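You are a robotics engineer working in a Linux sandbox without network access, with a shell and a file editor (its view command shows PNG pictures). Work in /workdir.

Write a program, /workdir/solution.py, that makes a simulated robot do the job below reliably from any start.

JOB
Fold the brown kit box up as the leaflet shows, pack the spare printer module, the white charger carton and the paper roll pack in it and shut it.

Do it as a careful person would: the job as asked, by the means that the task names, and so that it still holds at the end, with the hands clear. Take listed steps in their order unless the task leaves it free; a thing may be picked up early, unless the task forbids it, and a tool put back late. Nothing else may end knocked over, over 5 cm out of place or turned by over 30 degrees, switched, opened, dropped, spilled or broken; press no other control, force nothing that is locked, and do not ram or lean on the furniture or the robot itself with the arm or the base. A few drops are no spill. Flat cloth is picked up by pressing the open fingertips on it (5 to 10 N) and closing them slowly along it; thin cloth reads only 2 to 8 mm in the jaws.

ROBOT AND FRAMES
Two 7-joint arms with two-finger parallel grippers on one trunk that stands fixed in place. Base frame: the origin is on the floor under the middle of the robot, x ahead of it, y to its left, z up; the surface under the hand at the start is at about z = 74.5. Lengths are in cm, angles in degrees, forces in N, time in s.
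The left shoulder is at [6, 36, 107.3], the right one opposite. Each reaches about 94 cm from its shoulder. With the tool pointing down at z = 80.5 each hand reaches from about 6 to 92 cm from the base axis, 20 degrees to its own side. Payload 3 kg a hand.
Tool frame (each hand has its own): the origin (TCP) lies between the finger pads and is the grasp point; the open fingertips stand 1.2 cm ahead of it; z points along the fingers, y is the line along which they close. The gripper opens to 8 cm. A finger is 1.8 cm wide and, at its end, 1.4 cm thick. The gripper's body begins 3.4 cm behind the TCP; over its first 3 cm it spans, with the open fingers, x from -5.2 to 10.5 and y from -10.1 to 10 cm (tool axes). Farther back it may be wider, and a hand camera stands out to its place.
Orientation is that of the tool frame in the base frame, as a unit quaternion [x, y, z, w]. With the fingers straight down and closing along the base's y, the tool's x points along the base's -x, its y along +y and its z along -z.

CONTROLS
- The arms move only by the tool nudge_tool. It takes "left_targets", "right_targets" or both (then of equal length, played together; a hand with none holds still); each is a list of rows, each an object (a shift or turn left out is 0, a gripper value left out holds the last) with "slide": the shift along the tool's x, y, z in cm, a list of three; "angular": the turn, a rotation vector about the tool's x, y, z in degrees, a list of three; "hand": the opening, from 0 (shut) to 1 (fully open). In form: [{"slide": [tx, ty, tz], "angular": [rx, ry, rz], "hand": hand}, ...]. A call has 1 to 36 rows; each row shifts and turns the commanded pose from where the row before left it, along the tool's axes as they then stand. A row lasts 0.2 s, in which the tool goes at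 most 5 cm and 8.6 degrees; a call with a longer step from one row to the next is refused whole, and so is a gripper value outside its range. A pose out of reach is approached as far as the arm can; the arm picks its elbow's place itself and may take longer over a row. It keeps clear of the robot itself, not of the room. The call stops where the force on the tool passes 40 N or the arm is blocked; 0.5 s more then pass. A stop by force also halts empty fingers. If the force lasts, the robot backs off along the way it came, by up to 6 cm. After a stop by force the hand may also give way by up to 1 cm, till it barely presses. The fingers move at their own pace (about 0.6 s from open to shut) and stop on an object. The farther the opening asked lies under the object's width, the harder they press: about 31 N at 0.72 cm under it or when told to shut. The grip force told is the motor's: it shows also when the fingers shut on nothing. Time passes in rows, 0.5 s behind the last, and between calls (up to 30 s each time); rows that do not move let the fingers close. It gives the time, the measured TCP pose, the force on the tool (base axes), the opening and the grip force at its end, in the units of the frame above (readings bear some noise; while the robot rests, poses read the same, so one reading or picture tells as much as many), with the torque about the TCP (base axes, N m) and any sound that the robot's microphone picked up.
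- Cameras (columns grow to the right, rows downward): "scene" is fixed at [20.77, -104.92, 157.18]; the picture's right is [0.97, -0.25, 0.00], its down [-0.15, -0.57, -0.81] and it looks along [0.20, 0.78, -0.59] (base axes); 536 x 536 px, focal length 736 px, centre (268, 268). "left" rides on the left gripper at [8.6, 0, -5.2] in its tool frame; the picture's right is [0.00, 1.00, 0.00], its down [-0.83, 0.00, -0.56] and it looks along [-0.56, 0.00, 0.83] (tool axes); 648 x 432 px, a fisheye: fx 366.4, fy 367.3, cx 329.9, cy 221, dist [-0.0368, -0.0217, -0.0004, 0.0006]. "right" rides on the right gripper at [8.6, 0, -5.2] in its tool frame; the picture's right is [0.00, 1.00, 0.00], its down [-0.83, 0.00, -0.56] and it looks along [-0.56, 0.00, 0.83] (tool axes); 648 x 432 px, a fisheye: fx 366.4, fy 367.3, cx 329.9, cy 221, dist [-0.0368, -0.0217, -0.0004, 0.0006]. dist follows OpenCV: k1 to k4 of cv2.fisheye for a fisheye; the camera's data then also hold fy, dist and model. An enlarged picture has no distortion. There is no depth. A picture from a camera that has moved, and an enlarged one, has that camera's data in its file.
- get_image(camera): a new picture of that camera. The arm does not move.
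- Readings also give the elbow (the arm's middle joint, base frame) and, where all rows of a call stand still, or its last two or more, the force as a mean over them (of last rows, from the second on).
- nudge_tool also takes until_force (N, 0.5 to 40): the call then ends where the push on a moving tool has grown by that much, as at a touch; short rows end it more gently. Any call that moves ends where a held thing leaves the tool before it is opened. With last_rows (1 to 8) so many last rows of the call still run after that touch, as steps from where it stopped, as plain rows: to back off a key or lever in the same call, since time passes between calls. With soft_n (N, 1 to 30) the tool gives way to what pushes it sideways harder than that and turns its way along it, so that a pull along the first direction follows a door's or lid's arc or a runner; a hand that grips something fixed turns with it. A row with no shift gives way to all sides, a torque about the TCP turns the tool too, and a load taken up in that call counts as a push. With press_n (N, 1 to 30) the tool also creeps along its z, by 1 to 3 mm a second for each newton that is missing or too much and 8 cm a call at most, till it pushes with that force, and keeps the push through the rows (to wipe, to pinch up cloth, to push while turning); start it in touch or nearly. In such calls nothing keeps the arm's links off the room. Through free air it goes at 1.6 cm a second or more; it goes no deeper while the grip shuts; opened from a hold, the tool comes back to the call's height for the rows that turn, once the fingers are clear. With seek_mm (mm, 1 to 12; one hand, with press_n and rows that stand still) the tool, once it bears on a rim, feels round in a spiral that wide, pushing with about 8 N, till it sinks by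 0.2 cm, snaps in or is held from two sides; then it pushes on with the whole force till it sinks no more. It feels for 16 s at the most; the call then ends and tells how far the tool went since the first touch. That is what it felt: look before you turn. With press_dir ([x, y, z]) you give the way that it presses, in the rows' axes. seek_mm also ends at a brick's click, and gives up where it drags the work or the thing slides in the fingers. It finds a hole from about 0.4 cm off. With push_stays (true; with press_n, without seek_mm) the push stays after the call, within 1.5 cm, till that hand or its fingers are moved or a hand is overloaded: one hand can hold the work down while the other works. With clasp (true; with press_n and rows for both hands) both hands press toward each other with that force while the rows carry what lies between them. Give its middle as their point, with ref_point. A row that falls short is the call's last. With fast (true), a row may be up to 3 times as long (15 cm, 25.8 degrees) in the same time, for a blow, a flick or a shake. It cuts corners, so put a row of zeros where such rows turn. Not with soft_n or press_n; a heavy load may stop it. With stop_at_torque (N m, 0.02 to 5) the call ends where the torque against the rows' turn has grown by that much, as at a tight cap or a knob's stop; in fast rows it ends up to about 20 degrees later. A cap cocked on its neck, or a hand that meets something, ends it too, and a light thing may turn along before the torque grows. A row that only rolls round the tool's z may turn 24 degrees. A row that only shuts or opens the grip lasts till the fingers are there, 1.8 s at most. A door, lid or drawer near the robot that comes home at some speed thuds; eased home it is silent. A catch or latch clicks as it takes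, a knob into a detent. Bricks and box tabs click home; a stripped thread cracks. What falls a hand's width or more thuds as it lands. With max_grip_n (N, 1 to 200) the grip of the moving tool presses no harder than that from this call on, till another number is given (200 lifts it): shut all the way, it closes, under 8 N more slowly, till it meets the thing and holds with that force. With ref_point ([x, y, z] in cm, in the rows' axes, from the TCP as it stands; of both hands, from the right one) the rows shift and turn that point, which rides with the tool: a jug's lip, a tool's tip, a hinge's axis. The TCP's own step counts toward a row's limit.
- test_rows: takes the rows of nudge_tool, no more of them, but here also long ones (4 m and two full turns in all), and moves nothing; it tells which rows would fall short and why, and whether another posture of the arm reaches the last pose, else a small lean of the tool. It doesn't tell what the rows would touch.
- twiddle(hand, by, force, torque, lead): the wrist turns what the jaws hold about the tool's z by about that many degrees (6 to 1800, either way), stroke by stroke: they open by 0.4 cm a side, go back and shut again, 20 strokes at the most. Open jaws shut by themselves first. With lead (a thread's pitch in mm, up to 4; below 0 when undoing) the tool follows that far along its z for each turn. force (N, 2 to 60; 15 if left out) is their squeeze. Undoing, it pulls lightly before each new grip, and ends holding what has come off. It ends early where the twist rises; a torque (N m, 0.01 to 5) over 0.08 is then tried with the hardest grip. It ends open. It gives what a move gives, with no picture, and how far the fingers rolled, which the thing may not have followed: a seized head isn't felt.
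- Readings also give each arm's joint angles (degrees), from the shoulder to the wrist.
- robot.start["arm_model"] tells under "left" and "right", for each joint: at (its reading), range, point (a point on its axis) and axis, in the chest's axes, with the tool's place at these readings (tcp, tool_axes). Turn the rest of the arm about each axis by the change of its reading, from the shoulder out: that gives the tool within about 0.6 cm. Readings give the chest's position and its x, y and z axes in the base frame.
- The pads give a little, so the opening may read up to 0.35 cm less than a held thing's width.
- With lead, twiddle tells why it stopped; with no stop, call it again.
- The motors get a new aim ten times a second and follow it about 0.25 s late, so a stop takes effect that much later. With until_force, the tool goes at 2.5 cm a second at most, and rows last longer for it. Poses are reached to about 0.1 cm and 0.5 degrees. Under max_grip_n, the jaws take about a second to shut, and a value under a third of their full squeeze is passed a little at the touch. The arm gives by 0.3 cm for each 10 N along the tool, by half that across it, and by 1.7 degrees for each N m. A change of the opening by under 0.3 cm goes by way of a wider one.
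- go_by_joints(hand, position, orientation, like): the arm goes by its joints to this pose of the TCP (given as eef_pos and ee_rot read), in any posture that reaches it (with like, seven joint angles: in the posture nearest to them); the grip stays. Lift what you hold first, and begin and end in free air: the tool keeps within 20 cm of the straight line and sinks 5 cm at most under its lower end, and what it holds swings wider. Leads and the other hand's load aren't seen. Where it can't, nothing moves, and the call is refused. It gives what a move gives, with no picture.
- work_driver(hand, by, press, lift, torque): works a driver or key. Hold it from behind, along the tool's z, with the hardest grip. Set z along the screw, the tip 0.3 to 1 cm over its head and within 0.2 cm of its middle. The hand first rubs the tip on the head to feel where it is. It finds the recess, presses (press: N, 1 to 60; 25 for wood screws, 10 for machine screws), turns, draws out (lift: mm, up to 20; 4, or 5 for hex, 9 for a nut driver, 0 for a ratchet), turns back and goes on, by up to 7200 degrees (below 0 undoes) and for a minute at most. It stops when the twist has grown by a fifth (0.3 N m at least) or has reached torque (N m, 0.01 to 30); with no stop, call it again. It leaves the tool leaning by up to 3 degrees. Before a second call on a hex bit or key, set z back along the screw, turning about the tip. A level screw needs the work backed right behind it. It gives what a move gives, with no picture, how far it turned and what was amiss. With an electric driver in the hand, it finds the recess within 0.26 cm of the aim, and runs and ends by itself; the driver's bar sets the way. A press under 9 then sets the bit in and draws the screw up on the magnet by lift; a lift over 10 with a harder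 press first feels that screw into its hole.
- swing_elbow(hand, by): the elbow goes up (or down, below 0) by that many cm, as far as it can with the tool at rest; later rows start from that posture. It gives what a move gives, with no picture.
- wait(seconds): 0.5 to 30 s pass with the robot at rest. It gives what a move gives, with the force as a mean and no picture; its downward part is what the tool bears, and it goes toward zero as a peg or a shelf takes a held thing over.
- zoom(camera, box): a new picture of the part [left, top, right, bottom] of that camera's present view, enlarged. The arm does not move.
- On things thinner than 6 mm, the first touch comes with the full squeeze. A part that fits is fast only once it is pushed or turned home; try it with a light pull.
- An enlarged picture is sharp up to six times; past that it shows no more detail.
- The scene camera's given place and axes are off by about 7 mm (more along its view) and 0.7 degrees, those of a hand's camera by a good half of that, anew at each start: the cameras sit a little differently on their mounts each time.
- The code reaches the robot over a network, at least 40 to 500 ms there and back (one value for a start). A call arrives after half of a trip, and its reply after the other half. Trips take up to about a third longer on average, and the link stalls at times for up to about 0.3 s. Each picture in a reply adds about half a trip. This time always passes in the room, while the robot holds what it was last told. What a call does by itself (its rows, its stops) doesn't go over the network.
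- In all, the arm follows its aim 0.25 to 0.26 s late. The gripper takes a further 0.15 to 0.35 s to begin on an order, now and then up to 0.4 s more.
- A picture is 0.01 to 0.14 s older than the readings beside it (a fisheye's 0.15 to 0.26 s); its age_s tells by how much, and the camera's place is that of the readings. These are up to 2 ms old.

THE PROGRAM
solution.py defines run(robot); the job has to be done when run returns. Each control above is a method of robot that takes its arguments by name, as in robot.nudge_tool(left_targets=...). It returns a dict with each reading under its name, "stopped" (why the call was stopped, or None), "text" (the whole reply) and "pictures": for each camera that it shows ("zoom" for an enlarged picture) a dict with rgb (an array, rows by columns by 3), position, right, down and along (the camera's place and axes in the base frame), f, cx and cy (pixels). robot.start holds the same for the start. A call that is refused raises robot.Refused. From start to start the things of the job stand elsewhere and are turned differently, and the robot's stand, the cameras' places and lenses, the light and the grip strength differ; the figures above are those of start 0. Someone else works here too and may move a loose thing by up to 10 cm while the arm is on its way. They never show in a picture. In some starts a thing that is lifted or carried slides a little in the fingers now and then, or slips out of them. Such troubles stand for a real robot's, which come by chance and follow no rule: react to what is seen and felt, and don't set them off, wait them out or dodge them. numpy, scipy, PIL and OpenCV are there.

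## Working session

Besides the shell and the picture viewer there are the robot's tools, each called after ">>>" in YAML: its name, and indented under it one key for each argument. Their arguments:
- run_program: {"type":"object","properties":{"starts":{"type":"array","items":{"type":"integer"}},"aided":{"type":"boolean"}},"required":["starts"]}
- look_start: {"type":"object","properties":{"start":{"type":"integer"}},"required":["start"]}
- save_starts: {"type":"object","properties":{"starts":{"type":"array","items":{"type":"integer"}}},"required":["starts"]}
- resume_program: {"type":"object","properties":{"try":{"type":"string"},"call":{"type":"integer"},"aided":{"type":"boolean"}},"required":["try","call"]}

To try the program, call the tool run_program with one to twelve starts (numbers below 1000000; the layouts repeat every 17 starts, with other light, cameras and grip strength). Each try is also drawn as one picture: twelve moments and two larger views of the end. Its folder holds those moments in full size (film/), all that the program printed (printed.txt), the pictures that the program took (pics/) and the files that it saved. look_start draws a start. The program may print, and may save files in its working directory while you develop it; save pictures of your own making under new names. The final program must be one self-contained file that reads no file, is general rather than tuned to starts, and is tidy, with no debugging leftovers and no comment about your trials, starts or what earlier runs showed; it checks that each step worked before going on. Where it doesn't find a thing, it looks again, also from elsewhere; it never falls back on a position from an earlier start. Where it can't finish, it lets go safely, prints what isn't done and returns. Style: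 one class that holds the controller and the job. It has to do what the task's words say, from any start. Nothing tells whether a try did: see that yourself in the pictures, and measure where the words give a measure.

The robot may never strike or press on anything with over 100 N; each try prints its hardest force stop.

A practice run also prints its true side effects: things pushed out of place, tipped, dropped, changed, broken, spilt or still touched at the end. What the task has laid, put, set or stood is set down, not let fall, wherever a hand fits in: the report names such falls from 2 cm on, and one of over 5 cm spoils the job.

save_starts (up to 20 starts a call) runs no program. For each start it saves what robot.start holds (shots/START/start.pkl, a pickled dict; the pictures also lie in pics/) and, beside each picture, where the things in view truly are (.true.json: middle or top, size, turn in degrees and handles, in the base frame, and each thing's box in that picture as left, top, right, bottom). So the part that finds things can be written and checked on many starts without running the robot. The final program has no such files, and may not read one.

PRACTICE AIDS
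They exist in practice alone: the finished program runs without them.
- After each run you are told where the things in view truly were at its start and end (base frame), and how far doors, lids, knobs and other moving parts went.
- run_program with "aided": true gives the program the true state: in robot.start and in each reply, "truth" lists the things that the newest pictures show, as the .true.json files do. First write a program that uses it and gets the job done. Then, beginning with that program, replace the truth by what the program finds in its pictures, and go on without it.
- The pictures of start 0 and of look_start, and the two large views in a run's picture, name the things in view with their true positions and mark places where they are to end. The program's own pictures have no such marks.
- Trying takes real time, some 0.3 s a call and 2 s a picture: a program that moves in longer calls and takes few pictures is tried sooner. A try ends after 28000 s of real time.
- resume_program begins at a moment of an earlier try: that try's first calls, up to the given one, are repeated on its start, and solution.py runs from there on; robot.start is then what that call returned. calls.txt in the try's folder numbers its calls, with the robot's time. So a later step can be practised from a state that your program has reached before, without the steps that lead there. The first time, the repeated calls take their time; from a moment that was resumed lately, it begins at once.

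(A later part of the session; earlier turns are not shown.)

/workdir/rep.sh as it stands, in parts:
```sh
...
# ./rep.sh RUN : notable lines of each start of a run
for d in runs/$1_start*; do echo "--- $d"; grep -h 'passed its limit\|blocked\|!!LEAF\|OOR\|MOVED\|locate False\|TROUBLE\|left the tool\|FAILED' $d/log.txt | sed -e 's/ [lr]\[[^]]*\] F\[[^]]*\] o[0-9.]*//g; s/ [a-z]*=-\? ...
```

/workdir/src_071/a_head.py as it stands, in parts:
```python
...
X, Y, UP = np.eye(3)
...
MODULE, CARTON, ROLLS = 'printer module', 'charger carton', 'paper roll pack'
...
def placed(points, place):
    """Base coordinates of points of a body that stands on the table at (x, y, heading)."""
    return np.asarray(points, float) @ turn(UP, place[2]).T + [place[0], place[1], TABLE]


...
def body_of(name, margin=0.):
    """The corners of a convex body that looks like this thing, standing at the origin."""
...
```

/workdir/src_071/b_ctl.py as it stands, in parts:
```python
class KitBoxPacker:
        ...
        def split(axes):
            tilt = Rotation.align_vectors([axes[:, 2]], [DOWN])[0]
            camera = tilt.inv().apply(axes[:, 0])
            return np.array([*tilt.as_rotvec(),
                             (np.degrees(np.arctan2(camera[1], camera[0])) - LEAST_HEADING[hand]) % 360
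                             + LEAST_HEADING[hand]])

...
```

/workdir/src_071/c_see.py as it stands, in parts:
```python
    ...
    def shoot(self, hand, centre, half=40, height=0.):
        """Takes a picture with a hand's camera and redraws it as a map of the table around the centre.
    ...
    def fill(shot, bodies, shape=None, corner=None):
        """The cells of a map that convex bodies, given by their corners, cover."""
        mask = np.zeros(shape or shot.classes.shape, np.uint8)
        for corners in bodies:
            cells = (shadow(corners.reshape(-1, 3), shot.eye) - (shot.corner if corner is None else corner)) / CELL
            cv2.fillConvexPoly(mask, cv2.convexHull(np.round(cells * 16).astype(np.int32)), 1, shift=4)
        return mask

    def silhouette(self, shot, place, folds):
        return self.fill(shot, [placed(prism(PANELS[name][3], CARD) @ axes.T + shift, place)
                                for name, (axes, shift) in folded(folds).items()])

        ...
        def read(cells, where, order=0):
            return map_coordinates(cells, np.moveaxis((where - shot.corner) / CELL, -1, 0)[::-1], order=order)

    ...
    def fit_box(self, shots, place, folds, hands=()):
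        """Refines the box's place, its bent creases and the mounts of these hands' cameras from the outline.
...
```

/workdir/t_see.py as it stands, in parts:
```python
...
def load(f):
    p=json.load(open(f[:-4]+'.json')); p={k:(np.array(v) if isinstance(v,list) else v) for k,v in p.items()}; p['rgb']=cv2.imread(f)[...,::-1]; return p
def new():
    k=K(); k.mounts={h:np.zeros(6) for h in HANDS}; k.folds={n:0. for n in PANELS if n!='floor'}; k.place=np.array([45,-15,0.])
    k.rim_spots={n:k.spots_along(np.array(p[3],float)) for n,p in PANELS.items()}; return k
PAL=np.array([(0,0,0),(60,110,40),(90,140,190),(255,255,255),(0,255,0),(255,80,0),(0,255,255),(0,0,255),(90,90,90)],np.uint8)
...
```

```bash
cd /workdir; sed -n 381,760p src/d_job.py; cat src/dev.py
```

```text
        return *self.put(pointing_down(camera, toward, lean), TIP + side * gap / 2 * Y, where), gap

    def fold_front_wall(self):
        """Raises the front wall, rolls its inner wall over the ears and presses the tabs into their slots."""
        def behind_inner_wall(wall, bend, distance, lean):
            return self.put(pointing_down(Y, Y, lean), BACK_CORNER, (0, 7.88, CARD / 2) + 5.12 * upright(wall)
                            + .7 * upright(wall + bend / 2) + distance * upright(wall + bend)
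                            + CARD / 2 * upright(wall + bend - 90))

        def astride(y, z, lean, gap=4.3):
            return self.fork(Y, -X, -1, (-3.3, y, z), lean, gap)

        if self.folds['front wall'] < 80:
            self.clicks = 0
        elif self.clicks >= 2:
            return True
        self.slide('walls')
        self.pin('right', (4, -10), pointing_down(-X, Y, .5), WIDEST, 20)
        if self.folds['front wall'] < 20:
            self.peel('left', np.array([0, 7.88, CARD / 2]), Y, 10.77, 30, 20, 5)
            self.go('left', *(behind_inner_wall(wall, bend, 3.5, lean) for wall, bend, lean in (
                (28, 20, 20), (38, 25, 20), (50, 32, 18), (65, 40, 15), (80, 48, 15), (88, 58, 15), (88, 75, 15),
                (88, 92, 15))), step=1., rest=3)
            if np.linalg.norm(self.force('left')) < 2:
                raise RuntimeError('the front wall slipped off the fingers')
            self.go('left', *(behind_inner_wall(wall, bend, 3.5, 15) for wall, bend in ((80, 65), (60, 50), (38, 30))),
                    step=1.5)
            self.shift('left', (0, 2, 5))
        self.fly('left', astride(15.5, 7.2, 20), 13.)
        self.go('left', *(astride(*stage) for stage in (
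            (11, 8, 20), (8, 8.4, 20), (6.5, 7.7, 20), (5.2, 6.6, 20), (4.3, 5.4, 20), (4.1, 4.2, 12), (4, 2.8, 5),
            (4, 2, 0))), step=.7, rest=1)
        self.press_down('right', 5)  # lets the box settle between the jaws
        for gap, z in ((3.3, 1.5), (2.3, 1.), (1.4, 1.)):  # the fingertip stays on the inner wall's face
            self.go('left', astride(8.2 - gap, z, 0, gap), step=.3, rest=3)
        self.go('left', astride(7.55, 1.1, 0, 0), rest=4, max_grip_n=200)
        if .6 < self.reply['left_opening'] < 3:
            for _ in range(3):
                if self.clicks < 2:
                    self.go('left', astride(6.1, 1.3, -2, 3.), rest=3, max_grip_n=200)
                    self.go('left', astride(7.6, 1.3, -2, 0), rest=6)
                    self.stay('left', 14, **self.pressing('left', DOWN, 27))
                    self.stay('left', 10, max_grip_n=15, **self.pressing('left', DOWN, 25))
        self.grip('left', 3.2 if self.clicks else 6., max_grip_n=200)
        self.shift('left', 5.5 * UP, step=1.5, exact=False)
        self.unpin('right')
        self.folds['front wall'] = 90.
        self.look_at_box('front wall')
        return self.clicks > 0 and self.folds['front wall'] > 80

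    def fold_back_ear(self, side):
        sign, name = SIDES[side], f'{side} back ear'

        def pose_at(angle, clearance=0.):
            mirror = np.array([sign, -1, 1])
            facing = np.clip(angle, 80, 120) if side == 'near' else 85
            cos, sin = cos_sin(angle - facing)
            return self.put(pointing_down(level(facing) * mirror * sign), TIP, mirror * (
                (9.66, 7.55, 2.6) + 3.6 * level(angle + 90) + (.14 + .9 * cos + 2.1 * abs(sin) + clearance) * level(angle)))

        if side == 'near':
            self.slide('walls')
            self.pin('right', (6, -27), pointing_down(-X, X, 15), 5.6, 14)
            self.swing_ear('left', pose_at, 3.3)
            self.unpin('right')
        else:
            self.carry(name)
            self.press_down('left', 22)
            self.swing_ear('right', pose_at, 3.3)
        self.folds[name] = 87.
        self.look_at_box(name, middle=(0, -13))
        return self.folds[name] > 60

    # ------------------------------------------------------------------ holding the tray

    def relax(self):
        """Takes the load off the left hand as it pinches a wall."""
        self.pinning['left'] = 0
        for _ in range(2):
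            if np.linalg.norm(self.force('left')) > 3:
                position, axes = self.aim['left']
                self.go('left', (position + self.force('left') * (.015, .015, .028), axes), rest=2)
        self.sync('left')

    def release(self):
        self.relax()
        self.grip('left', 3.2)
        self.holding = False

    def carry(self, station):
        """Pinches the front wall, or before that is up the near side, and slides the box to a station."""
        if not self.holding:
            camera, spot = (-X, (-5, 7.55, 2)) if self.folds['front wall'] > 80 else (Y, (-9.6, 0, 2))
            self.travel(right=self.standby('right'))
            self.fly('left', (*self.put(pointing_down(camera), TIP, spot), 3.6), 9.)
            self.holding = True
            if not (.6 < self.grip('left', 0, max_grip_n=200) < 1.3 or camera is Y):
                raise RuntimeError('the front wall was not between the fingers')
        self.relax()
        if not self.is_at(station):
            point, axes = self.where('left'), self.axes.T @ self.aim['left'][1]
            self.place = self.stations[station].copy()
            self.go('left', self.put(axes, np.zeros(3), point + .1 * UP), step=1.5, swing=3, rest=2)
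            self.look_at_box(middle=(0, -13))
            self.relax()

    def tip_tray(self, angle):
        """Tips the pinched tray about its front edge, so that the lid leaves the table; gives the level pose."""
        self.relax()
        point, axes = self.where('left') + .1 * UP, self.axes.T @ self.aim['left'][1]
        tilt, edge = turn(-X, angle), 8 * Y
        self.go('left', self.put(tilt @ axes, np.zeros(3), edge + tilt @ (point - edge)), swing=2, rest=2)
        return self.put(axes, np.zeros(3), point)

    # ------------------------------------------------------------------ the lid

    def behind_lid(self, wall, lid, distance, lean=45., up_finger=0.):
        """The right hand's pose behind the lid, at a distance from its crease, for angles of wall and lid."""
        axes, normal = pointing_down(-Y, -Y, lean), upright(270 - wall - lid)
        point, proud = (BACK_CORNER - up_finger * UP, 0.) if up_finger else (TIP, .9 * abs(axes[:, 0] @ normal))
        return self.put(axes, point, (3, -7.88, CARD / 2) + 5.17 * upright(180 - wall)
                        + distance * upright(180 - wall - lid) + (CARD / 2 + proud) * normal)

    def push_lid(self, *stages, **orders):
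        self.go('right', *(self.behind_lid(*stage) for stage in stages), **orders)

    def approach_lid(self, stage, height=14.):
        position, axes = self.behind_lid(*stage)
        self.fly('right', (position - 4.5 * self.axes @ Y, axes, 6.), height)
        self.go('right', (position, axes), step=1, rest=1)

    def raise_back_wall(self, distance, *further):
        """Slides down behind the half-raised lid to near its crease and pushes the back wall upright.

        The fingers wipe to and fro on the way, or their friction would buckle the lid's crease.
        """
        stages = [(57, 35, distance), (58, 35, 10), (63, 35, 2.8), (77, 31, 3.2), (89, 30, 3.6), *further]
        rows = rows_along(self.aim['right'], [self.behind_lid(*stage) for stage in stages], .7, 8.)
        self.go('right', *((position + (1.5 if leg % 2 else -3.5) * self.axes @ X, axes)
                           for leg, (_, position, axes) in enumerate(rows)), rows[-1][1:], step=1.7, rest=4)

    def fold_back_wall(self):
        """Raises the back wall against the ears, then lays the lid out again for its wings and flap."""
        self.carry('far wing')
        level_pose = self.tip_tray(9)
        self.approach_lid((9, 5, 19.1, 35, 2.6))
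        self.go('left', level_pose, swing=2, rest=2)
        self.press_down('left', 22)
        self.push_lid(*((wall, .65 * wall, 19.1, 35, 2.6) for wall in (15, 24, 33)),
                      *((wall, .65 * wall, 16.1, 40) for wall in (42, 49, 56)), step=1.5, rest=1)
        self.raise_back_wall(15.5)
        raised = np.linalg.norm(self.force('right')) > 1.2
        self.push_lid((72, 30, 4), (66, 30, 9), (55, 28, 13, 40), (32, 16, 17, 40), step=2)
        self.shift('right', -5 * Y)
        arc = [self.put(pointing_down(-X), TIP, (0, -7.88, CARD) + 19 * upright(180 - angle))
               for angle in (76, 60, 45, 30, 15, 1.5)]
        self.fly('right', (*arc[0], 0), 27.)
        self.go('right', *arc[1:], step=1.5, rest=8)
        self.shift('right', 9 * UP, step=2)
        self.folds.update({'back wall': 2., 'lid': 6.})
        self.look_at_box(middle=(0, -13))
        return raised

    def pinch_over(self, crease, outward, camera, height):
        """Bends a panel of the lid by shutting the leaning jaws on its edge and rolling them over."""
        def jaws(lean, z=height, out=0.):
            return self.put(turn(-X, 10) @ pointing_down(camera, outward, lean), TIP + 2.2 * UP,
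                            crease + z * UP + out * outward + .25 * Y)

        level_pose = self.tip_tray(7)
        self.fly('right', (*jaws(30, 8, 1.3), WIDEST))
        self.go('right', jaws(30, out=1.3), jaws(30), step=1, rest=1)
        self.grip('right', 0)
        self.go('right', *map(jaws, (15, 0, -15, -30)), swing=5, rest=1)
        self.go('right', jaws(0), jaws(15), (*jaws(15), 5.), swing=6, rest=3)
        self.go('left', level_pose, swing=2, rest=2)

    def fold_wing(self, side):
        """Creases a wing of the lid nearly flat, so that it springs back to square."""
        outward, name = SIDES[side] * X, f'{side} wing'
        crease = 9.2 * outward - 22 * Y

        def ahead(out, z, lean):
            return self.fork(outward, -Y, 1, crease + out * outward + z * UP, lean, 5.)

        self.carry('far wing' if side == 'far' else 'lid')
        if self.folds[name] < 45:
            self.pinch_over(crease, outward, -Y, 2.)
        else:
            self.fly('right', ahead(3.8, 3, 0), 10.)
        self.press_down('left', 26)
        self.go('right', ahead(2.2, 3.8, 0), ahead(0, 3.8, -8), ahead(-2.2, 3.3, -10), step=.8, rest=1)
        self.go('right', ahead(-3.6, 2.2, -7), ahead(-4.4, 1.2, -4), step=.6, rest=15)
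        self.go('right', ahead(-3.5, 3, -4), ahead(-1, 5, -4), ahead(.5, 7, 0), ahead(.5, 12, 0), step=1.5)
        self.folds[name] = 92.
        self.look_at_box(name, middle=(0, -16))
        return self.folds[name] > 85

    def fold_flap(self):
        """Creases the flap only part of the way: its spring against the front wall keeps the lid shut."""
        self.carry('lid')
        self.pinch_over(-27.85 * Y, -Y, -X, 3.)
        self.shift('right', 9 * UP, step=1.5)
        self.folds['flap'] = 62.
        self.look_at_box('flap', middle=(0, -16))
        return self.folds['flap'] > 35

    # ------------------------------------------------------------------ packing and shutting

    def is_packed(self, name, shot):
        """Tells whether a thing lies in its place in the tray, and notes where it is."""
        wanted = placed((*THINGS[name].place, 0), self.place)
        place = self.find_thing(shot, name, near=wanted, floor=CARD)
        if place is None:
            return False
        self.things[name] = place
        askew = (place[2] - self.place[2] + 90) % 180 - 90
        return np.linalg.norm(place[:2] - wanted[:2]) < .9 and abs(askew) < 10

    def pack(self, name):
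        thing = THINGS[name]
        if self.holding:
            self.release()
            self.look_at_box()
        self.look_at_thing(name)
        if self.is_awkward(name):
            self.put_aside(name, self.look_for_things([name]))
            self.look_at_thing(name)
        grasp = self.grasps(name)[0]
        self.pick(grasp)
        tip = (thing.place[0] + thing.off, thing.place[1], CARD + thing.size[2] - thing.depth)
        self.set_down(grasp, self.put(pointing_down(-X), TIP, tip))
        self.things[name] = np.array([*placed((*thing.place, 0), self.place)[:2], self.place[2]])
        shot = self.look('left', self.place, 32)
        return self.locate(shot) and self.is_packed(name, shot)

    def block_tray(self):
        """Holds the tray by the top of its front wall, with the left hand leant out of the lid's way."""
        if np.any(np.abs(self.place - self.stations['lid']) > (2.5, 2.5, 6)):
            self.slide('lid')
        self.travel(right=self.standby('right'))
        self.fly('left', (*self.put(pointing_down(Y, Y, 42), CAMERA_CORNER, (-4, 7.65, 6.5)), 1.6))
        self.touch_down('left', 18)

    def lift_lid(self):
        """Swings the lid upright by the crease of its flap, then walks the two fingers over that crease."""
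        def rocked(distance, ahead, lower):
            position, axes = self.behind_lid(56, 38, distance, 40, .2)
            spin = self.axes @ turn(UP, 14 * ahead) @ turn(Y, 14 * lower) @ self.axes.T
            return position + (axes - spin @ axes) @ BACK_CORNER, spin @ axes

        wall = self.folds['back wall']
        lid = max(self.folds['lid'], 9 - wall)
        self.approach_lid((wall, lid, 14.8, 35, .2), 26.)
        self.push_lid(*((*angles, 14.8, 35, .2) for angles in ((15, 22), (30, 27), (43, 32))
                        if sum(angles) > wall + lid), (56, 38, 14.8, 35, .2), step=1.5, rest=1)
        self.sync('right')
        self.go('right', rocked(14.8, -1, 0), rocked(13.8, -1, 1), rocked(13.8, 1, 1), rocked(12.8, 1, 0), swing=5)

    def shut(self):
        """Swings the lid over, tucks the flap in behind the front wall and presses the lid home."""
        def on_flap(lid, flap, distance):
            return self.fork(Y, -X, 1, (-2, -7.88, 5.31) + 14.8 * upright(lid) + distance * upright(lid - flap)
                             + CARD / 2 * upright(lid - flap + 90), 27, 4.)

        def backstop(y, z):
            return self.put(pointing_down(-Y, -Y, 30), BACK_CORNER, (3, y, z))

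        self.look_at_box(middle=(0, -13))
        self.block_tray()
        self.lift_lid()
        self.folds.update({'back wall': 20., 'lid': 30.})
        self.raise_back_wall(12.5, (89, 43, 5))
        self.unpin('left')
        self.shift('left', (0, 7, 3.5))
        self.push_lid((88, 53, 5), (88, 63, 5), step=.4, rest=1)
        position, axes, gap = on_flap(45, 62, 3)
        self.go('left', (position + self.axes @ (-2, 8, -1), axes, gap), (position + self.axes @ (-4, 7, 9), axes), rest=2)
        self.folds.update({'back wall': 89., 'lid': 60.})
        if not self.locate(self.shoot('left', self.place), 'lid') or self.folds['lid'] < 30:
            raise RuntimeError('the lid is not seen leaning over the tray')
        self.push_lid((88, 63, 5), step=.4, rest=1)
        position, axes, gap = on_flap(45, 62, 3)
        self.go('left', (position + self.axes @ (0, 2, 0), axes), rest=1)
        self.sync('left')
        self.go('left', *(on_flap(lid, 62, 3) for lid in (38, 31, 23)), step=1, rest=1)
        self.shift('right', (0, -.7, 1.2), step=.6)
        self.go('right', backstop(-9.5, 7.5), backstop(-9.5, 4.2), step=1, rest=1)
        self.sync('left', 'right')
        self.go('right', backstop(-8.02, 4.2), step=.5, rest=1)
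        for bend in (111, 121):
            if not self.go('left', *(on_flap(*stage) for stage in (
                    (23, 80, 2.8), (22, 95, 2.6), (21, bend, 2.5), (17, bend, 2.5), (13, bend - 3, 2.5))),
                    step=.3, rest=2, until_force=9):
                break
            self.go('left', on_flap(22, 95, 2.6), step=.5)
        else:
            raise RuntimeError('the flap does not go in behind the front wall')
        rear = self.where('left', TIP - gap / 2 * Y)
        self.go('left', self.fork(Y, -X, -1, rear, 10, gap), self.fork(Y, -X, -1, rear - .8 * UP, -4, gap), swing=4, rest=1)
        self.shift('left', (5.1 - self.where('left', TIP)[2]) * UP, step=.3, until_force=10)
        self.shift('left', 4 * UP, step=.5)
        self.shift('right', -3 * Y, step=.5)
        self.folds.update({'back wall': 88., 'lid': 94., 'flap': 86.})
        self.look_at_box('lid', middle=(0, 3), heading=265., lean=5.)
        return self.folds['back wall'] + self.folds['lid'] > 176

    # ------------------------------------------------------------------ the job

    def steps(self):
        """The job in its order: what is to be done, the method, its arguments and the creases that it bends."""
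        return [
            ('find the blank', self.survey, (), ()),
            ('clear the work area', self.clear_the_way, (), ()),
            *((f'fold the {side} side', self.fold_side, (side,), (f'{side} side',)) for side in SIDES),
            *((f'fold the {side} front ear', self.fold_front_ear, (side,), (f'{side} front ear',))
              for side in ('far', 'near')),
            ('fold and lock the front wall', self.fold_front_wall, (), ('front wall',)),
            *((f'fold the {side} back ear', self.fold_back_ear, (side,), (f'{side} back ear',)) for side in SIDES),
            ('fold the back wall', self.fold_back_wall, (), ('back wall', 'lid')),
            ('fold the far wing', self.fold_wing, ('far',), ('far wing',)),
            ('fold the flap', self.fold_flap, (), ('flap',)),
            ('fold the near wing', self.fold_wing, ('near',), ('near wing',)),
            *((f'pack the {name}', self.pack, (name,), ()) for name in THINGS),
            ('shut the lid', self.shut, (), ('back wall', 'lid', 'flap')),
        ]

    def attempt(self, what, step, arguments, creases):
        """Does a step till its check is met; after a mishap it lets go and looks at the box anew."""
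        for _ in range(4):
            try:
                if step(*arguments):
                    return True
                print(f'{what}: did not take')
            except Exception as trouble:
                print(f'{what}: {trouble}')
                self.recover(creases)
        return False

    def recover(self, creases):
        for _ in range(2):
            try:
                self.let_go()
                if self.stations:
                    self.look_at_box(*creases)
                return
            except Exception as trouble:
                print(f'while letting go: {trouble}')

    def work(self):
        steps = self.steps()
        while steps and self.attempt(*steps[0]):
            steps.pop(0)
        try:
            self.let_go()
        except Exception as trouble:
            print(f'while letting go: {trouble}')
        print(f'Not done: {"; ".join(step[0] for step in steps)}.' if steps else 'The box is folded, packed and shut.')


def run(robot):
    KitBoxPacker(robot).work()


import json, pickle, base64, time
np.set_printoptions(suppress=True, precision=2, linewidth=200)
class Spy:
    def __init__(s, robot): s.r=robot; s.start=robot.start; s.Refused=robot.Refused; s.n=OFFSET; s.truth={}; s.see(robot.start); s.log=open('log.txt','w'); s.owner=None
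    def see(s, r):
        for t in r.get('truth',[]): s.truth[t['name']]=t
    def angles(s): return ' '.join(f"{''.join(w[0] for w in k[14:].split())}={t['now']:.0f}" for k,t in sorted(s.truth.items()) if 'now' in t and abs(t['now'])>.5)
    def __getattr__(s, name):
        def call(**kw):
            import sys
            r=getattr(s.r,name)(**kw); s.n+=1; old=dict(s.truth); s.see(r); o=s.owner; extra=''
            for t in r.get('truth',[]):
                if 'now' in t or t['name'] not in old or 'centre' not in t or 'inside' in t['name'] or 'divider' in t['name'] or 'kit box' in t['name']: continue
                d=np.subtract(t['centre'],old[t['name']]['centre'])
                if 'left_eef_pos' in r and any(k in t['name'] for k in THINGS) and np.linalg.norm(np.subtract(r['left_eef_pos'],t['centre']))<4 and r['left_gripper_force']>5:
                    extra+=f" HELD{np.round(Rotation.from_quat(r['left_ee_rot']).inv().apply(np.subtract(t['centre'],r['left_eef_pos'])),1)}t{t['tilt']}"
                elif np.linalg.norm(d)>(.5 if 'box' not in t['name'] else 2.5): extra+=f" MOVED {t['name'][-8:]}{np.round(d,1)}t{t.get('tilt')}"
            f=sys._getframe(); names=[]
            while f and len(names)<3:
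                if f.f_code.co_name not in ('call','move','go','shift','stay','fly','travel'): names.append(f'{f.f_code.co_name}:{f.f_lineno}')
                f=f.f_back
            line=f"#{s.n} {r.get('time',0):.0f} {'<'.join(names[:2])} "
            if name=='nudge_tool':
                for h in HANDS:
                    if h+'_targets' in kw: line+=f"{h[0]}{o.axes.T@(r[h+'_eef_pos']-placed((0,0,0),o.place))} F{np.round(o.axes.T@r.get(h+'_mean force',r[h+'_force']),1)} o{r[h+'_opening']} "
                b=s.truth.get('brown kit box')
                if b: line+=f"box{np.round(o.axes.T@(b['centre']-placed((0,0,0),o.place)),1)} {(b['yaw']-o.place[2])%360-180:.0f} "
                line+=s.angles()+(' STOP '+r['stopped'][:150] if r['stopped'] else '')
                for h in HANDS:
                    if h+'_targets' in kw and o.leaflet is not None:
                        p,R=o.aim[h]; worst=-9
                        for row in kw[h+'_targets']:
                            p=p+R@row.get('slide',[0,0,0]); R=R@Rotation.from_rotvec(row.get('angular',[0,0,0]),degrees=True).as_matrix()
                            pts=p+HAND_OUTLINE@R.T; pts=pts[pts[:,2]<TABLE+28]
                            if len(pts): worst=max(worst,o.past_leaflet(pts).max())
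                        if worst>0: line+=f' !!LEAFLET {h} {worst:.1f}'
                line+=''.join(' !!'+l.replace('out of reach, approached as far as the arm can','OOR')[:200] for l in r['text'].split('\n') if 'out of reach' in l or 'heard' in l)
            if 'left_elbow' in r:
                with open('joints.txt','a') as f: f.write(f"#{s.n} {names[0]} "+' '.join(f"{h[0]} {np.round(r[h+'_eef_pos']).astype(int)} q{np.round(r[h+'_joint angles']).astype(int)} e{np.round(r[h+'_elbow']).astype(int)}" for h in HANDS)+'\n')
            s.log.write(line+extra+'\n'); s.log.flush()
            return r
        return call
class Dev(KitBoxPacker):
    KEYS=('mounts','place','folds','things','leaflet','stations','holding','load','pinning','clicks','aim')
    def attempt(self, what, step, arguments, creases):
        pickle.dump(({k:getattr(self,k) for k in self.KEYS},what),open(f'state_{self.robot.n}.pkl','wb'))
        self.robot.log.write(f'== {what} at {self.robot.n}\n')
        if STOP and what.startswith(STOP): return False
        ok=super().attempt(what, step, arguments, creases)
        b=self.robot.truth.get('brown kit box')
        e=np.array([*(self.place[:2]-b['centre'][:2]),(self.place[2]-b['yaw'])%360-180]) if b else self.place
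        line=f"#{self.robot.n} {what[5:]} {'' if ok else 'FAILED'} {e} "+' '.join(f'{self.folds[c]:.0f}' for c in creases)
        self.robot.log.write('   '+line+' | '+self.robot.angles()+'\n')
        if what.startswith('find'): self.robot.log.write(f'   {self.mounts} {self.leaflet} {self.stations}\n')
        if VERBOSE or not ok: print(line)
        return ok
    def locate(self, shot, *unsure):
        ok=super().locate(shot,*unsure)
        self.robot.log.write(f"   locate {ok} {self.place} share {self.fit_box([shot],self.place,self.folds)[3]:.2f} "+' '.join(f"{''.join(w[0] for w in k.split())}={v:.0f}" for k,v in self.folds.items() if v)+'\n')
        return ok
    def find_thing(self, shot, name, **kw):
        p=super().find_thing(shot,name,**kw); t=[t for k,t in self.robot.truth.items() if name in k]
        self.robot.log.write(f"   find {name} {p} true {[(x['centre'],x['yaw'],x['tilt']) for x in t]}\n")
        return p
    def recover(self, creases):
        import traceback; self.robot.log.write('   TROUBLE '+' | '.join(l.strip() for l in traceback.format_exc().split('\n')[-8:] if 'line' in l or 'Error' in l or 'Refused' in l).replace('File ','')[-300:]+'\n')
        super().recover(creases)
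    def shift_of(self, name):
        place=self.things[name]; d=super().shift_of(name); t=[t for k,t in self.robot.truth.items() if name in k]
        self.robot.log.write(f"   shift {name} {d} true {[np.round(x['centre'][:2]-place[:2],2) for x in t]}\n")
        return d
    def steps(self):
        steps=super().steps()
        while FIRST and steps[0][0]!=FIRST: steps.pop(0)
        return steps
def run(robot):
    global FIRST
    spy=Spy(robot); job=spy.owner=Dev(spy); FIRST=None
    if STATE:
        state,FIRST=pickle.loads(base64.b64decode(STATE)); job.__dict__.update(state)
    job.work()
```

```bash
cd /workdir; sed -n 316,390p runs/072_start22/log.txt | sed -e 's/[a-z]*=-\?[0-9]* //g' | cut -c1-220; cat runs/072_start22/printed.txt | tail; ls runs/072_start22 runs/072_start22/pics | head -100
```

```text
#262 634 relax:1124<release:1128 l[-4.94  7.59  2.93] F[1.2 0.3 9.3] o0.94 box[0.2 0.  0.1] -0 wt=86
#263 636 relax:1124<release:1128 l[-5.19  7.76  2.92] F[0.8 0.  3.4] o0.94 box[-0.1  0.1  0.2] -0 wt=86
#264 638 grip:296<release:1129 l[-5.22  7.78  2.92] F[-0.1 -0.1  0.1] o3.23 box[-0.2  0.1  0.1] -0 wt=85
#265 642 look:675<look_at_box:686 l[-8.08 31.62 25.83] F[-0.1  0.4 -0. ] o3.23 r[ 2.23 -6.91 28.97] F[-0.2 -0.4  0. ] o7.97 box[-0.2  0.1  0.1] -0 wt=85
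#266 0 shoot:393<look:677 
   locate True [49.79 -1.78 -4.34] share 0.89 ffe=89
#267 647 look:675<look_at_thing:748 l[11.08 17.69 19.02] F[0.2 0.1 0.1] o8.03 r[ -2.25 -46.71  25.96] F[-0.2 -1.1 -0.2] o7.97 box[ 0.2 -0.   0.1] 0 wt=85
#268 0 shoot:393<look:677 
   find printer module [ 62.2   14.94 179.89] true [([62.2, 15.0, 76.1], 1.0, 0)]
#269 650 pick:812<pack:1272 l[11.05 17.75  6.61] F[-0.2 -0.2 -0.1] o7.19 box[ 0.2 -0.   0.1] 0 MOVED r module[ 4.5 -3.2  0. ]t0
#270 651 pick:812<pack:1272 l[11.1  17.45  5.22] F[-0.8 -0.2 -0.2] o7.19 box[ 0.2 -0.   0.1] 0 MOVED r module[ 1.  -0.6  0. ]t0
#271 0 shoot:393<shift_of:801 
   shift printer module [inf inf inf] true [array([ 5.5 , -3.74])]
   TROUBLE "solution.py", line 1272, in pack | "solution.py", line 814, in pick | raise RuntimeError(f'the {name} is no longer where it was seen') | RuntimeError: the printer module is no longer where it was seen
#272 652 unpin:364<let_go:382 l[11.   17.4   6.09] F[-0.4 -0.2  0.7] o7.19 box[ 0.2 -0.   0.1] 0 wt=85
#273 654 let_go:383<recover:1385 l[11.   17.39 11.09] F[ 0.4  0.3 -1.3] o7.19 box[ 0.2 -0.   0.1] 0 wt=85
#274 657 let_go:384<recover:1385 l[-8.03 31.29 25.89] F[-0.2  0.2  0.1] o7.19 r[ -2.26 -46.28  26.05] F[-0.2 -0.3 -0.4] o7.97 box[ 0.2 -0.   0.1] 0 wt=85
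#275 661 look:675<look_at_box:686 l[-8.14 31.21 26.1 ] F[-0.2 -0.2  0.1] o7.19 r[ 2.13 -6.72 29.1 ] F[-0.3  0.6  0.1] o7.97 box[ 0.2 -0.   0.1] 0 wt=85
#276 0 shoot:393<look:677 
   locate True [49.79 -1.78 -4.37] share 0.91 ffe=89
#277 666 look:675<look_at_thing:748 l[11.05 17.48 19.1 ] F[-0.1  0.2 -0.1] o8.02 r[ -2.34 -46.62  25.84] F[-0.1 -0.2 -0.2] o7.97 box[ 0.2 -0.   0.1] 0 wt=85
#278 0 shoot:393<look:677 
   find printer module [67.71 11.17 11.95] true [([67.7, 11.2, 76.1], 11.0, 0)]
#279 668 look:675<look_at_thing:748 l[11.11 16.29 18.54] F[ 0.5 -0.  -0.1] o8.02 r[ -2.4  -46.5   26.31] F[ 0.1  0.1 -0.2] o7.97 box[ 0.2 -0.   0.1] 0 wt=85
#280 0 shoot:393<look:677 
   find printer module [67.89 11.07 12.14] true [([67.7, 11.2, 76.1], 11.0, 0)]
#281 671 pick:812<pack:1272 l[17.25 14.27  6.02] F[-0.3 -0.5  1. ] o7.17 box[ 0.2 -0.   0.1] 0 wt=85
#282 672 pick:812<pack:1272 l[17.04 14.1   5.47] F[-0.1 -0.  -1. ] o7.17 box[ 0.2 -0.   0.1] 0 wt=85
#283 0 shoot:393<shift_of:801 
   shift printer module [ 0.05  0.14 -2.6 ] true [array([-0.19,  0.13])]
#284 675 pick:815<pack:1272 l[16.97 14.17  2.93] F[-0.8  0.1 -0.5] o7.17 box[ 0.2 -0.   0.1] 0 wt=85
#285 677 grip:296<pick:817 l[16.95 14.18  2.91] F[-0.1 -0.  -0. ] o5.58 box[ 0.2 -0.   0.1] 0 HELD[ 0.1 -0.1  1.3]t0
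#286 679 pick:821<pack:1272 l[16.9  14.19  9.06] F[ 0.7  0.6 -1. ] o5.58 box[ 0.2 -0.   0.1] 0 HELD[0.  0.  1.3]t0
#287 680 set_down:830<pack:1274 l[16.88 14.17  9.11] F[ 0.1 -0.1 -0.1] o5.58 box[ 0.2 -0.   0.1] 0 HELD[-0.   0.   1.3]t0
#288 682 set_down:833<pack:1274 l[-4.77  1.06  9.29] F[-0.2 -0.2 -0.5] o5.58 box[ 0.2 -0.   0.1] 0 HELD[ 0.  -0.   1.3]t0
#289 683 set_down:836<pack:1274 l[-4.65  1.26  8.81] F[ 0.3 -0.2  0.1] o5.58 box[ 0.2 -0.   0.1] 0 HELD[ 0.  -0.   1.3]t1
#290 688 set_down:837<pack:1274 l[-4.79  1.17  3.18] F[-0.   0.6 -0.3] o5.58 box[ 0.2 -0.   0.1] 0 STOP stopped in row 21 (left hand): the force on the tool changed by as much as was asked; the commanded pose now lies on
#291 690 grip:296<set_down:841 l[-4.8   1.18  3.18] F[-0.1  0.2  0. ] o6.18 box[ 0.2 -0.   0.1] 0 wt=85
#292 692 set_down:842<pack:1274 l[-4.55  1.37 10.15] F[ 0.3 -0.2 -0.4] o6.18 box[ 0.2 -0.   0.1] 0 wt=85
#293 694 look:675<pack:1276 l[ 2.51  0.28 23.13] F[-0.4 -0.2  0.9] o8.0 box[ 0.2 -0.   0.1] 0 wt=85
#294 0 shoot:393<look:677 
   locate False [49.79 -1.78 -4.37] share 0.81 ffe=89
#295 698 look:675<look_at_thing:748 l[-4.61  1.27 19.36] F[ 0.1 -0.3 -0.1] o8.0 r[ -2.17 -46.48  25.95] F[-0.  -0.   0.1] o7.97 box[ 0.2 -0.   0.1] 0 wt=85
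#296 0 shoot:393<look:677 
   find printer module [ 45.16  -0.28 173.48] true [([45.1, -0.3, 76.4], -6.0, 0)]
#297 700 pick:812<pack:1272 l[-4.8   0.84  5.89] F[ 0.5 -1.1 -0.1] o7.2 box[ 0.2 -0.   0.1] 0 wt=85
#298 701 pick:812<pack:1272 l[-4.64  1.26  5.43] F[ 0.7 -0.4  1. ] o7.2 box[ 0.2 -0.   0.1] 0 wt=85
#299 0 shoot:393<shift_of:801 
   shift printer module [ 1.31 -0.11 80.82] true [array([-0.06, -0.02])]
   TROUBLE "solution.py", line 1272, in pack | "solution.py", line 814, in pick | raise RuntimeError(f'the {name} is no longer where it was seen') | RuntimeError: the printer module is no longer where it was seen
#300 703 unpin:364<let_go:382 l[-4.66  1.33  6.45] F[ 0.3 -0.5 -0.5] o7.2 box[ 0.2 -0.   0.1] 0 wt=85
#301 704 let_go:383<recover:1385 l[-4.71  1.52 11.46] F[-0.5 -0.7  0.3] o7.2 box[ 0.2 -0.   0.1] 0 wt=85
#302 708 let_go:384<recover:1385 l[-8.46 31.53 25.91] F[-0.3  0.9  0.3] o7.2 r[ -2.3  -46.49  26.08] F[-0.1  0.  -0.2] o7.97 box[ 0.2 -0.   0.1] 0 wt=85
#303 711 look:675<look_at_box:686 l[-8.11 31.1  26.08] F[-0.1  0.1  0.4] o7.2 r[ 2.07 -6.86 29.23] F[-0.2  0.5  0.1] o7.97 box[ 0.2 -0.   0.1] 0 wt=85
#304 713 untwist:337<look:676 
#305 0 shoot:393<look:677 
   locate True [49.83 -1.8  -4.34] share 0.92 ffe=89
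#306 718 look:675<look_at_thing:748 l[-4.73  1.16 19.07] F[0.3 0.2 0.1] o7.98 r[ -2.44 -46.82  25.91] F[ 0.3 -0.9 -0.1] o7.97 box[0.2 0.  0.1] 0 wt=85
#307 0 shoot:393<look:677 
   find printer module [45.21 -0.35 -6.48] true [([45.1, -0.3, 76.4], -6.0, 0)]
#308 720 pick:812<pack:1272 l[-4.69  1.1   6.17] F[-0.5  1.2 -0.2] o7.14 box[0.2 0.  0.1] 0 wt=85
#309 721 pick:812<pack:1272 l[-4.63  1.25  5.53] F[0.7 0.1 0. ] o7.14 box[0.2 0.  0.1] 0 wt=85
#310 0 shoot:393<shift_of:801 
   shift printer module [  1.27   0.38 -83.  ] true [array([-0.11,  0.05])]
   TROUBLE "solution.py", line 1272, in pack | "solution.py", line 814, in pick | raise RuntimeError(f'the {name} is no longer where it was seen') | RuntimeError: the printer module is no longer where it was seen
#311 723 unpin:364<let_go:382 l[-4.59  1.14  6.57] F[ 0.2  0.2 -0.4] o7.14 box[0.2 0.  0.1] 0 wt=85
#312 724 let_go:383<recover:1385 l[-4.51  1.04 11.46] F[ 0.  -0.6 -0.9] o7.14 box[0.2 0.  0.1] 0 wt=85
#313 728 let_go:384<recover:1385 l[-8.35 31.23 26.04] F[-0.4  0.8  0.1] o7.14 r[ -2.25 -46.32  26.01] F[0.2 0.  0.2] o7.97 box[0.2 0.  0.1] 0 wt=85
#314 731 look:675<look_at_box:686 l[-8.11 31.43 25.81] F[-0.6 -0.  -0.2] o7.14 r[ 1.77 -6.99 28.85] F[0.1 0.2 0.6] o7.97 box[0.2 0.  0.1] 0 wt=85
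#315 0 shoot:393<look:677 
   locate True [49.87 -1.75 -4.49] share 0.93 ffe=89
   #315 the printer module FAILED [-0.13  0.05 -0.49]  | wt=85
#316 736 let_go:384<work:1397 l[-8.33 31.16 26.12] F[0.  0.1 0. ] o7.14 r[ -1.73 -46.48  26.32] F[ 0.  -0.5  0. ] o7.97 box[ 0.1 -0.   0.1] 0 wt=85
pack the printer module: the printer module is no longer where it was seen
pack the printer module: did not take
pack the printer module: the printer module is no longer where it was seen
pack the printer module: the printer module is no longer where it was seen
#315 the printer module FAILED [-0.13  0.05 -0.49] 
Not done: pack the printer module; pack the charger carton; pack the paper roll pack; shut the lid.
runs/072_start22:
calls.txt
film
film.png
joints.txt
log.txt
pics
printed.txt
solution.py
state_0.pkl
state_11.pkl
state_115.pkl
state_132.pkl
state_164.pkl
state_175.pkl
state_186.pkl
state_210.pkl
state_228.pkl
state_244.pkl
state_261.pkl
state_29.pkl
state_68.pkl
state_98.pkl

runs/072_start22/pics:
000_left.json
000_left.png
000_right.json
000_right.png
000_scene.json
000_scene.png
002_right.json
002_right.png
003_left.json
003_left.png
006_right.json
006_right.png
008_right.json
008_right.png
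011_left.json
011_left.png
013_left.json
013_left.png
016_left.json
016_left.png
018_left.json
018_left.png
022_left.json
022_left.png
036_left.json
036_left.png
050_right.json
050_right.png
060_right.json
060_right.png
088_right.json
088_right.png
096_right.json
096_right.png
124_right.json
124_right.png
144_right.json
144_right.png
164_right.json
164_right.png
199_right.json
199_right.png
212_right.json
212_right.png
224_right.json
224_right.png
229_right.json
229_right.png
251_right.json
251_right.png
270_right.json
270_right.png
276_right.json
276_right.png
287_right.json
287_right.png
304_right.json
304_right.png
306_right.json
306_right.png
311_right.json
311_right.png
313_left.json
313_left.png
316_left.json
316_left.png
322_right.json
322_right.png
324_left.json
324_left.png
326_left.json
326_left.png
329_left.json
329_left.png
340_left.json
```

```bash
cd /workdir; ls runs/072_start22/pics/*.png | tail -14; cat t_hov.py; cat t_see.py | head -60
```

```text
runs/072_start22/pics/311_right.png
runs/072_start22/pics/313_left.png
runs/072_start22/pics/316_left.png
runs/072_start22/pics/322_right.png
runs/072_start22/pics/324_left.png
runs/072_start22/pics/326_left.png
runs/072_start22/pics/329_left.png
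runs/072_start22/pics/340_left.png
runs/072_start22/pics/343_left.png
runs/072_start22/pics/346_left.png
runs/072_start22/pics/352_right.png
runs/072_start22/pics/354_left.png
runs/072_start22/pics/357_left.png
runs/072_start22/pics/362_right.png
import glob,json,re,pickle
exec(open('t_see.py').read().split("if __name__")[0])
class FakeRobot:
    def get_image(s,camera): return {'pictures':{camera:s.p}}
ims=[]
for d in sorted(glob.glob('runs/06[78]_start*')):
    log=open(d+'/log.txt').read().split('\n')
    ev=[]; last={}
    for l in log:
        m=re.match(r'\s+find (.*?) \[(.*?)\] true',l)
        if m: last[m[1]]=np.array(m[2].split(),float)
        m=re.match(r'\s+shift (.*?) \[(.*?)\] true (.*)',l)
        if m: ev.append((m[1],last[m[1]],m[3]))
    if not ev: continue
    st=sorted(glob.glob(d+'/state_*.pkl'),key=lambda f:int(re.findall(r'\d+',f)[-1]))[-1]
    mounts=pickle.load(open(st,'rb'))[0]['mounts']
    fs=[f for f in sorted(glob.glob(d+'/pics/*_left.png')) if json.load(open(f[:-4]+'.json'))['position'][2]<87]
    assert len(fs)==len(ev),(d,len(fs),len(ev))
    for f,(name,place,tr) in zip(fs,ev):
        k=new(); k.mounts=mounts; k.robot=FakeRobot(); k.robot.p=load(f); k.reply={'left_opening':min(8,THINGS[name].size[1]+1.6)}
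        L,W,H=THINGS[name].size
        shot=k.shoot('left',place,16,H)
        out=[]
        for dp in [(0,0,0),(1,0,0),(-1,0,0),(0,1,0),(0,-1,0),(0,0,15),(2,0,0),(-2,0,0),(0,2,0),(0,-2,0)]:
            p=place+np.array([*(turn(UP,place[2])@[dp[0],dp[1],0])[:2],dp[2]])
            m=k.fill(shot,[placed(body_of(name)-H*UP,p)]) if 'body_of' in globals() else None
            if m is None:
                if name == ROLLS:
                    body = np.array([(x * ((L - H) / 2 + H / 2 * np.sin(t)), y * W / 2, H / 2 * (1 + np.cos(t))) for x in (-1, 1) for y in (-1, 1) for t in np.linspace(0, np.pi, 7)])
                else: body = prism([(x * L / 2, y * W / 2) for x in (-1, 1) for y in (-1, 1)], H)
                m=k.fill(shot,[placed(body-H*UP,p)])
            if dp==(0,0,0):
                im=PAL[shot.classes].copy(); cv2.drawContours(im,cv2.findContours(m,0,1)[0],-1,(0,0,255),1); ims.append(cv2.hconcat([im,cv2.resize(k.robot.p['rgb'][...,::-1].copy(),(384,256))]))
            seen=(m>0)&(shot.classes!=UNSEEN)
            out.append(100*np.mean(np.abs(shot.card[seen])))
        print(d[5:],f[-12:-9],name[:7],np.round(out).astype(int),tr[7:20])

cv2.imwrite('pics/v.png',cv2.vconcat([cv2.hconcat([ims[a],ims[b]]) for a,b in ((0,1),(2,10),(15,16))]))
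import glob,json,re,time,sys
src=open('src/a_head.py').read()+'class K:\n'+open('src/c_see.py').read()
exec(src)
np.set_printoptions(suppress=True,precision=2,linewidth=200)
def load(f):
    p=json.load(open(f[:-4]+'.json')); p={k:(np.array(v) if isinstance(v,list) else v) for k,v in p.items()}; p['rgb']=cv2.imread(f)[...,::-1]; return p
def new():
    k=K(); k.mounts={h:np.zeros(6) for h in HANDS}; k.folds={n:0. for n in PANELS if n!='floor'}; k.place=np.array([45,-15,0.])
    k.rim_spots={n:k.spots_along(np.array(p[3],float)) for n,p in PANELS.items()}; return k
PAL=np.array([(0,0,0),(60,110,40),(90,140,190),(255,255,255),(0,255,0),(255,80,0),(0,255,255),(0,0,255),(90,90,90)],np.uint8)
def truth(n):
    T={}
    for f in glob.glob(f'shots/{n%17}/pics/*.true.json'):
        for t in json.load(open(f))['things']: T[t['name']]=t
    return T
NAMES={MODULE:'spare printer module',CARTON:'white charger carton',ROLLS:'paper roll pack'}
def err(p,t,per=180): return None if p is None else np.array([*(p[:2]-t['centre'][:2]),(p[2]-t['yaw']+per/2)%per-per/2])
if __name__=='__main__':
  ims=[]
  for n in (2,3,10,11,12):
    k=new(); T=truth(n); fs=[f for f in sorted(glob.glob(f'runs/056_start{n}/pics/*_[lr]*.png')) if '/000' not in f]
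    t0=time.time(); r=k.redraw(load(fs[0]),'right',8,(52,-22),45); l=k.redraw(load(fs[1]),'left',8,(52,5),40); t1=time.time()
    ok=k.locate(r,anywhere=True); t2=time.time()
    print(n,ok,err(k.place,T['brown kit box']),'share %.2f'%k.fit_box([r],k.place,k.folds)[3],'t %.1f %.1f'%(t1-t0,t2-t1),'leaf',k.find_leaflet([r,l]).ravel(),k.find_table_edge([r,l]))
    t0=time.time()
    for m,nm in NAMES.items():
        e=[]
        for f in fs[2:]:
            p=load(f); c=shadow(p['position']+p['along'],p['position'])
            if np.linalg.norm(c-T[nm]['centre'][:2])<2: e=err(k.find_thing(k.redraw(p,'left',8,c,22),m,c),T[nm])
        print('   ',m,err(k.find_thing(l,m),T[nm]),e)
    print('   t',time.time()-t0)
    if n in (2,11): ims+=[cv2.resize(PAL[s.classes],(480,480),interpolation=cv2.INTER_NEAREST) for s in (r,l)]
  cv2.imwrite('pics/v.png',cv2.hconcat(ims))
```

```bash
cd /workdir; cat > t_22.py <<'E'
import pickle
exec(open('t_see.py').read().split("if __name__")[0])
class FakeRobot:
    def get_image(s,camera): return {'pictures':{camera:s.p}}
d='runs/072_start22'
st=pickle.load(open(d+'/state_261.pkl','rb'))[0]
k=new(); k.__dict__.update(st); k.robot=FakeRobot()
k.place=np.array([49.79,-1.78,-4.37])
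print(k.folds)
for f in sorted(glob.glob(d+'/pics/3[3-6]*_left.png')): print(f,json.load(open(f[:-4]+'.json'))['position'])
ims=[]
k.robot.p=load(d+'/pics/340_left.png'); k.reply={'left_opening':8}
shot=k.shoot('left',k.place,40)
place,folds,_,share=k.fit_box([shot],k.place,k.folds); print(place,share,folds)
im=PAL[shot.classes].copy(); cv2.drawContours(im,cv2.findContours(k.silhouette(shot,place,folds),0,1)[0],-1,(0,0,255),1)
ims.append(cv2.hconcat([cv2.resize(im[100:540,100:540],(432,432)),k.robot.p['rgb'][...,::-1].copy()]))
k.robot.p=load(d+'/pics/346_left.png'); k.reply={'left_opening':7.2}
place=np.array([45.16,-0.28,173.48])
shot=k.shoot('left',place,16,3.2)
im=PAL[shot.classes].copy(); cv2.drawContours(im,cv2.findContours(k.fill(shot,[placed(body_of(MODULE,.3)-3.2*UP,place)]),0,1)[0],-1,(0,0,255),1)
ims.append(cv2.hconcat([cv2.resize(im,(432,432)),k.robot.p['rgb'][...,::-1].copy()]))
cv2.imwrite('pics/v.png',cv2.vconcat(ims))
E
python3 t_22.py
```

```text
{'front wall': np.float64(89.91831111686241), 'wall top': 0.0, 'inner wall': 0.0, 'back wall': np.float64(8.530946948779123), 'lid': np.float64(-2.1067082388150817), 'flap': np.float64(60.08094194537291), 'near side': np.float64(89.74810910723862), 'near wing': np.float64(109.26011262685627), 'near tab': 0.0, 'near back ear': np.float64(84.82450565682838), 'near front ear': np.float64(90.08152024076932), 'far side': np.float64(90.55029012979662), 'far wing': np.float64(91.4782249285676), 'far tab': 0.0, 'far back ear': np.float64(84.25437183447379), 'far front ear': np.float64(89.0)}
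runs/072_start22/pics/340_left.png [47.55, -1.65, 106.53]
runs/072_start22/pics/343_left.png [39.26, -0.14, 101.99]
runs/072_start22/pics/346_left.png [36.73, 0.84, 85.27]
runs/072_start22/pics/354_left.png [39.2, -0.3, 101.76]
runs/072_start22/pics/357_left.png [36.76, 0.81, 85.37]
[49.97 -1.62 -4.54] 0.7327935222672065 {'front wall': np.float64(92.18117733417026), 'wall top': 0.0, 'inner wall': 0.0, 'back wall': np.float64(6.826667785813821), 'lid': np.float64(-3.725714809790176), 'flap': np.float64(60.99212692809201), 'near side': np.float64(91.81474163405186), 'near wing': np.float64(109.45573372298885), 'near tab': 0.0, 'near back ear': np.float64(84.74710857124815), 'near front ear': np.float64(90.08152024076932), 'far side': np.float64(90.35172285661946), 'far wing': np.float64(90.38810934821487), 'far tab': 0.0, 'far back ear': np.float64(84.25437183447379), 'far front ear': np.float64(89.0)}
```

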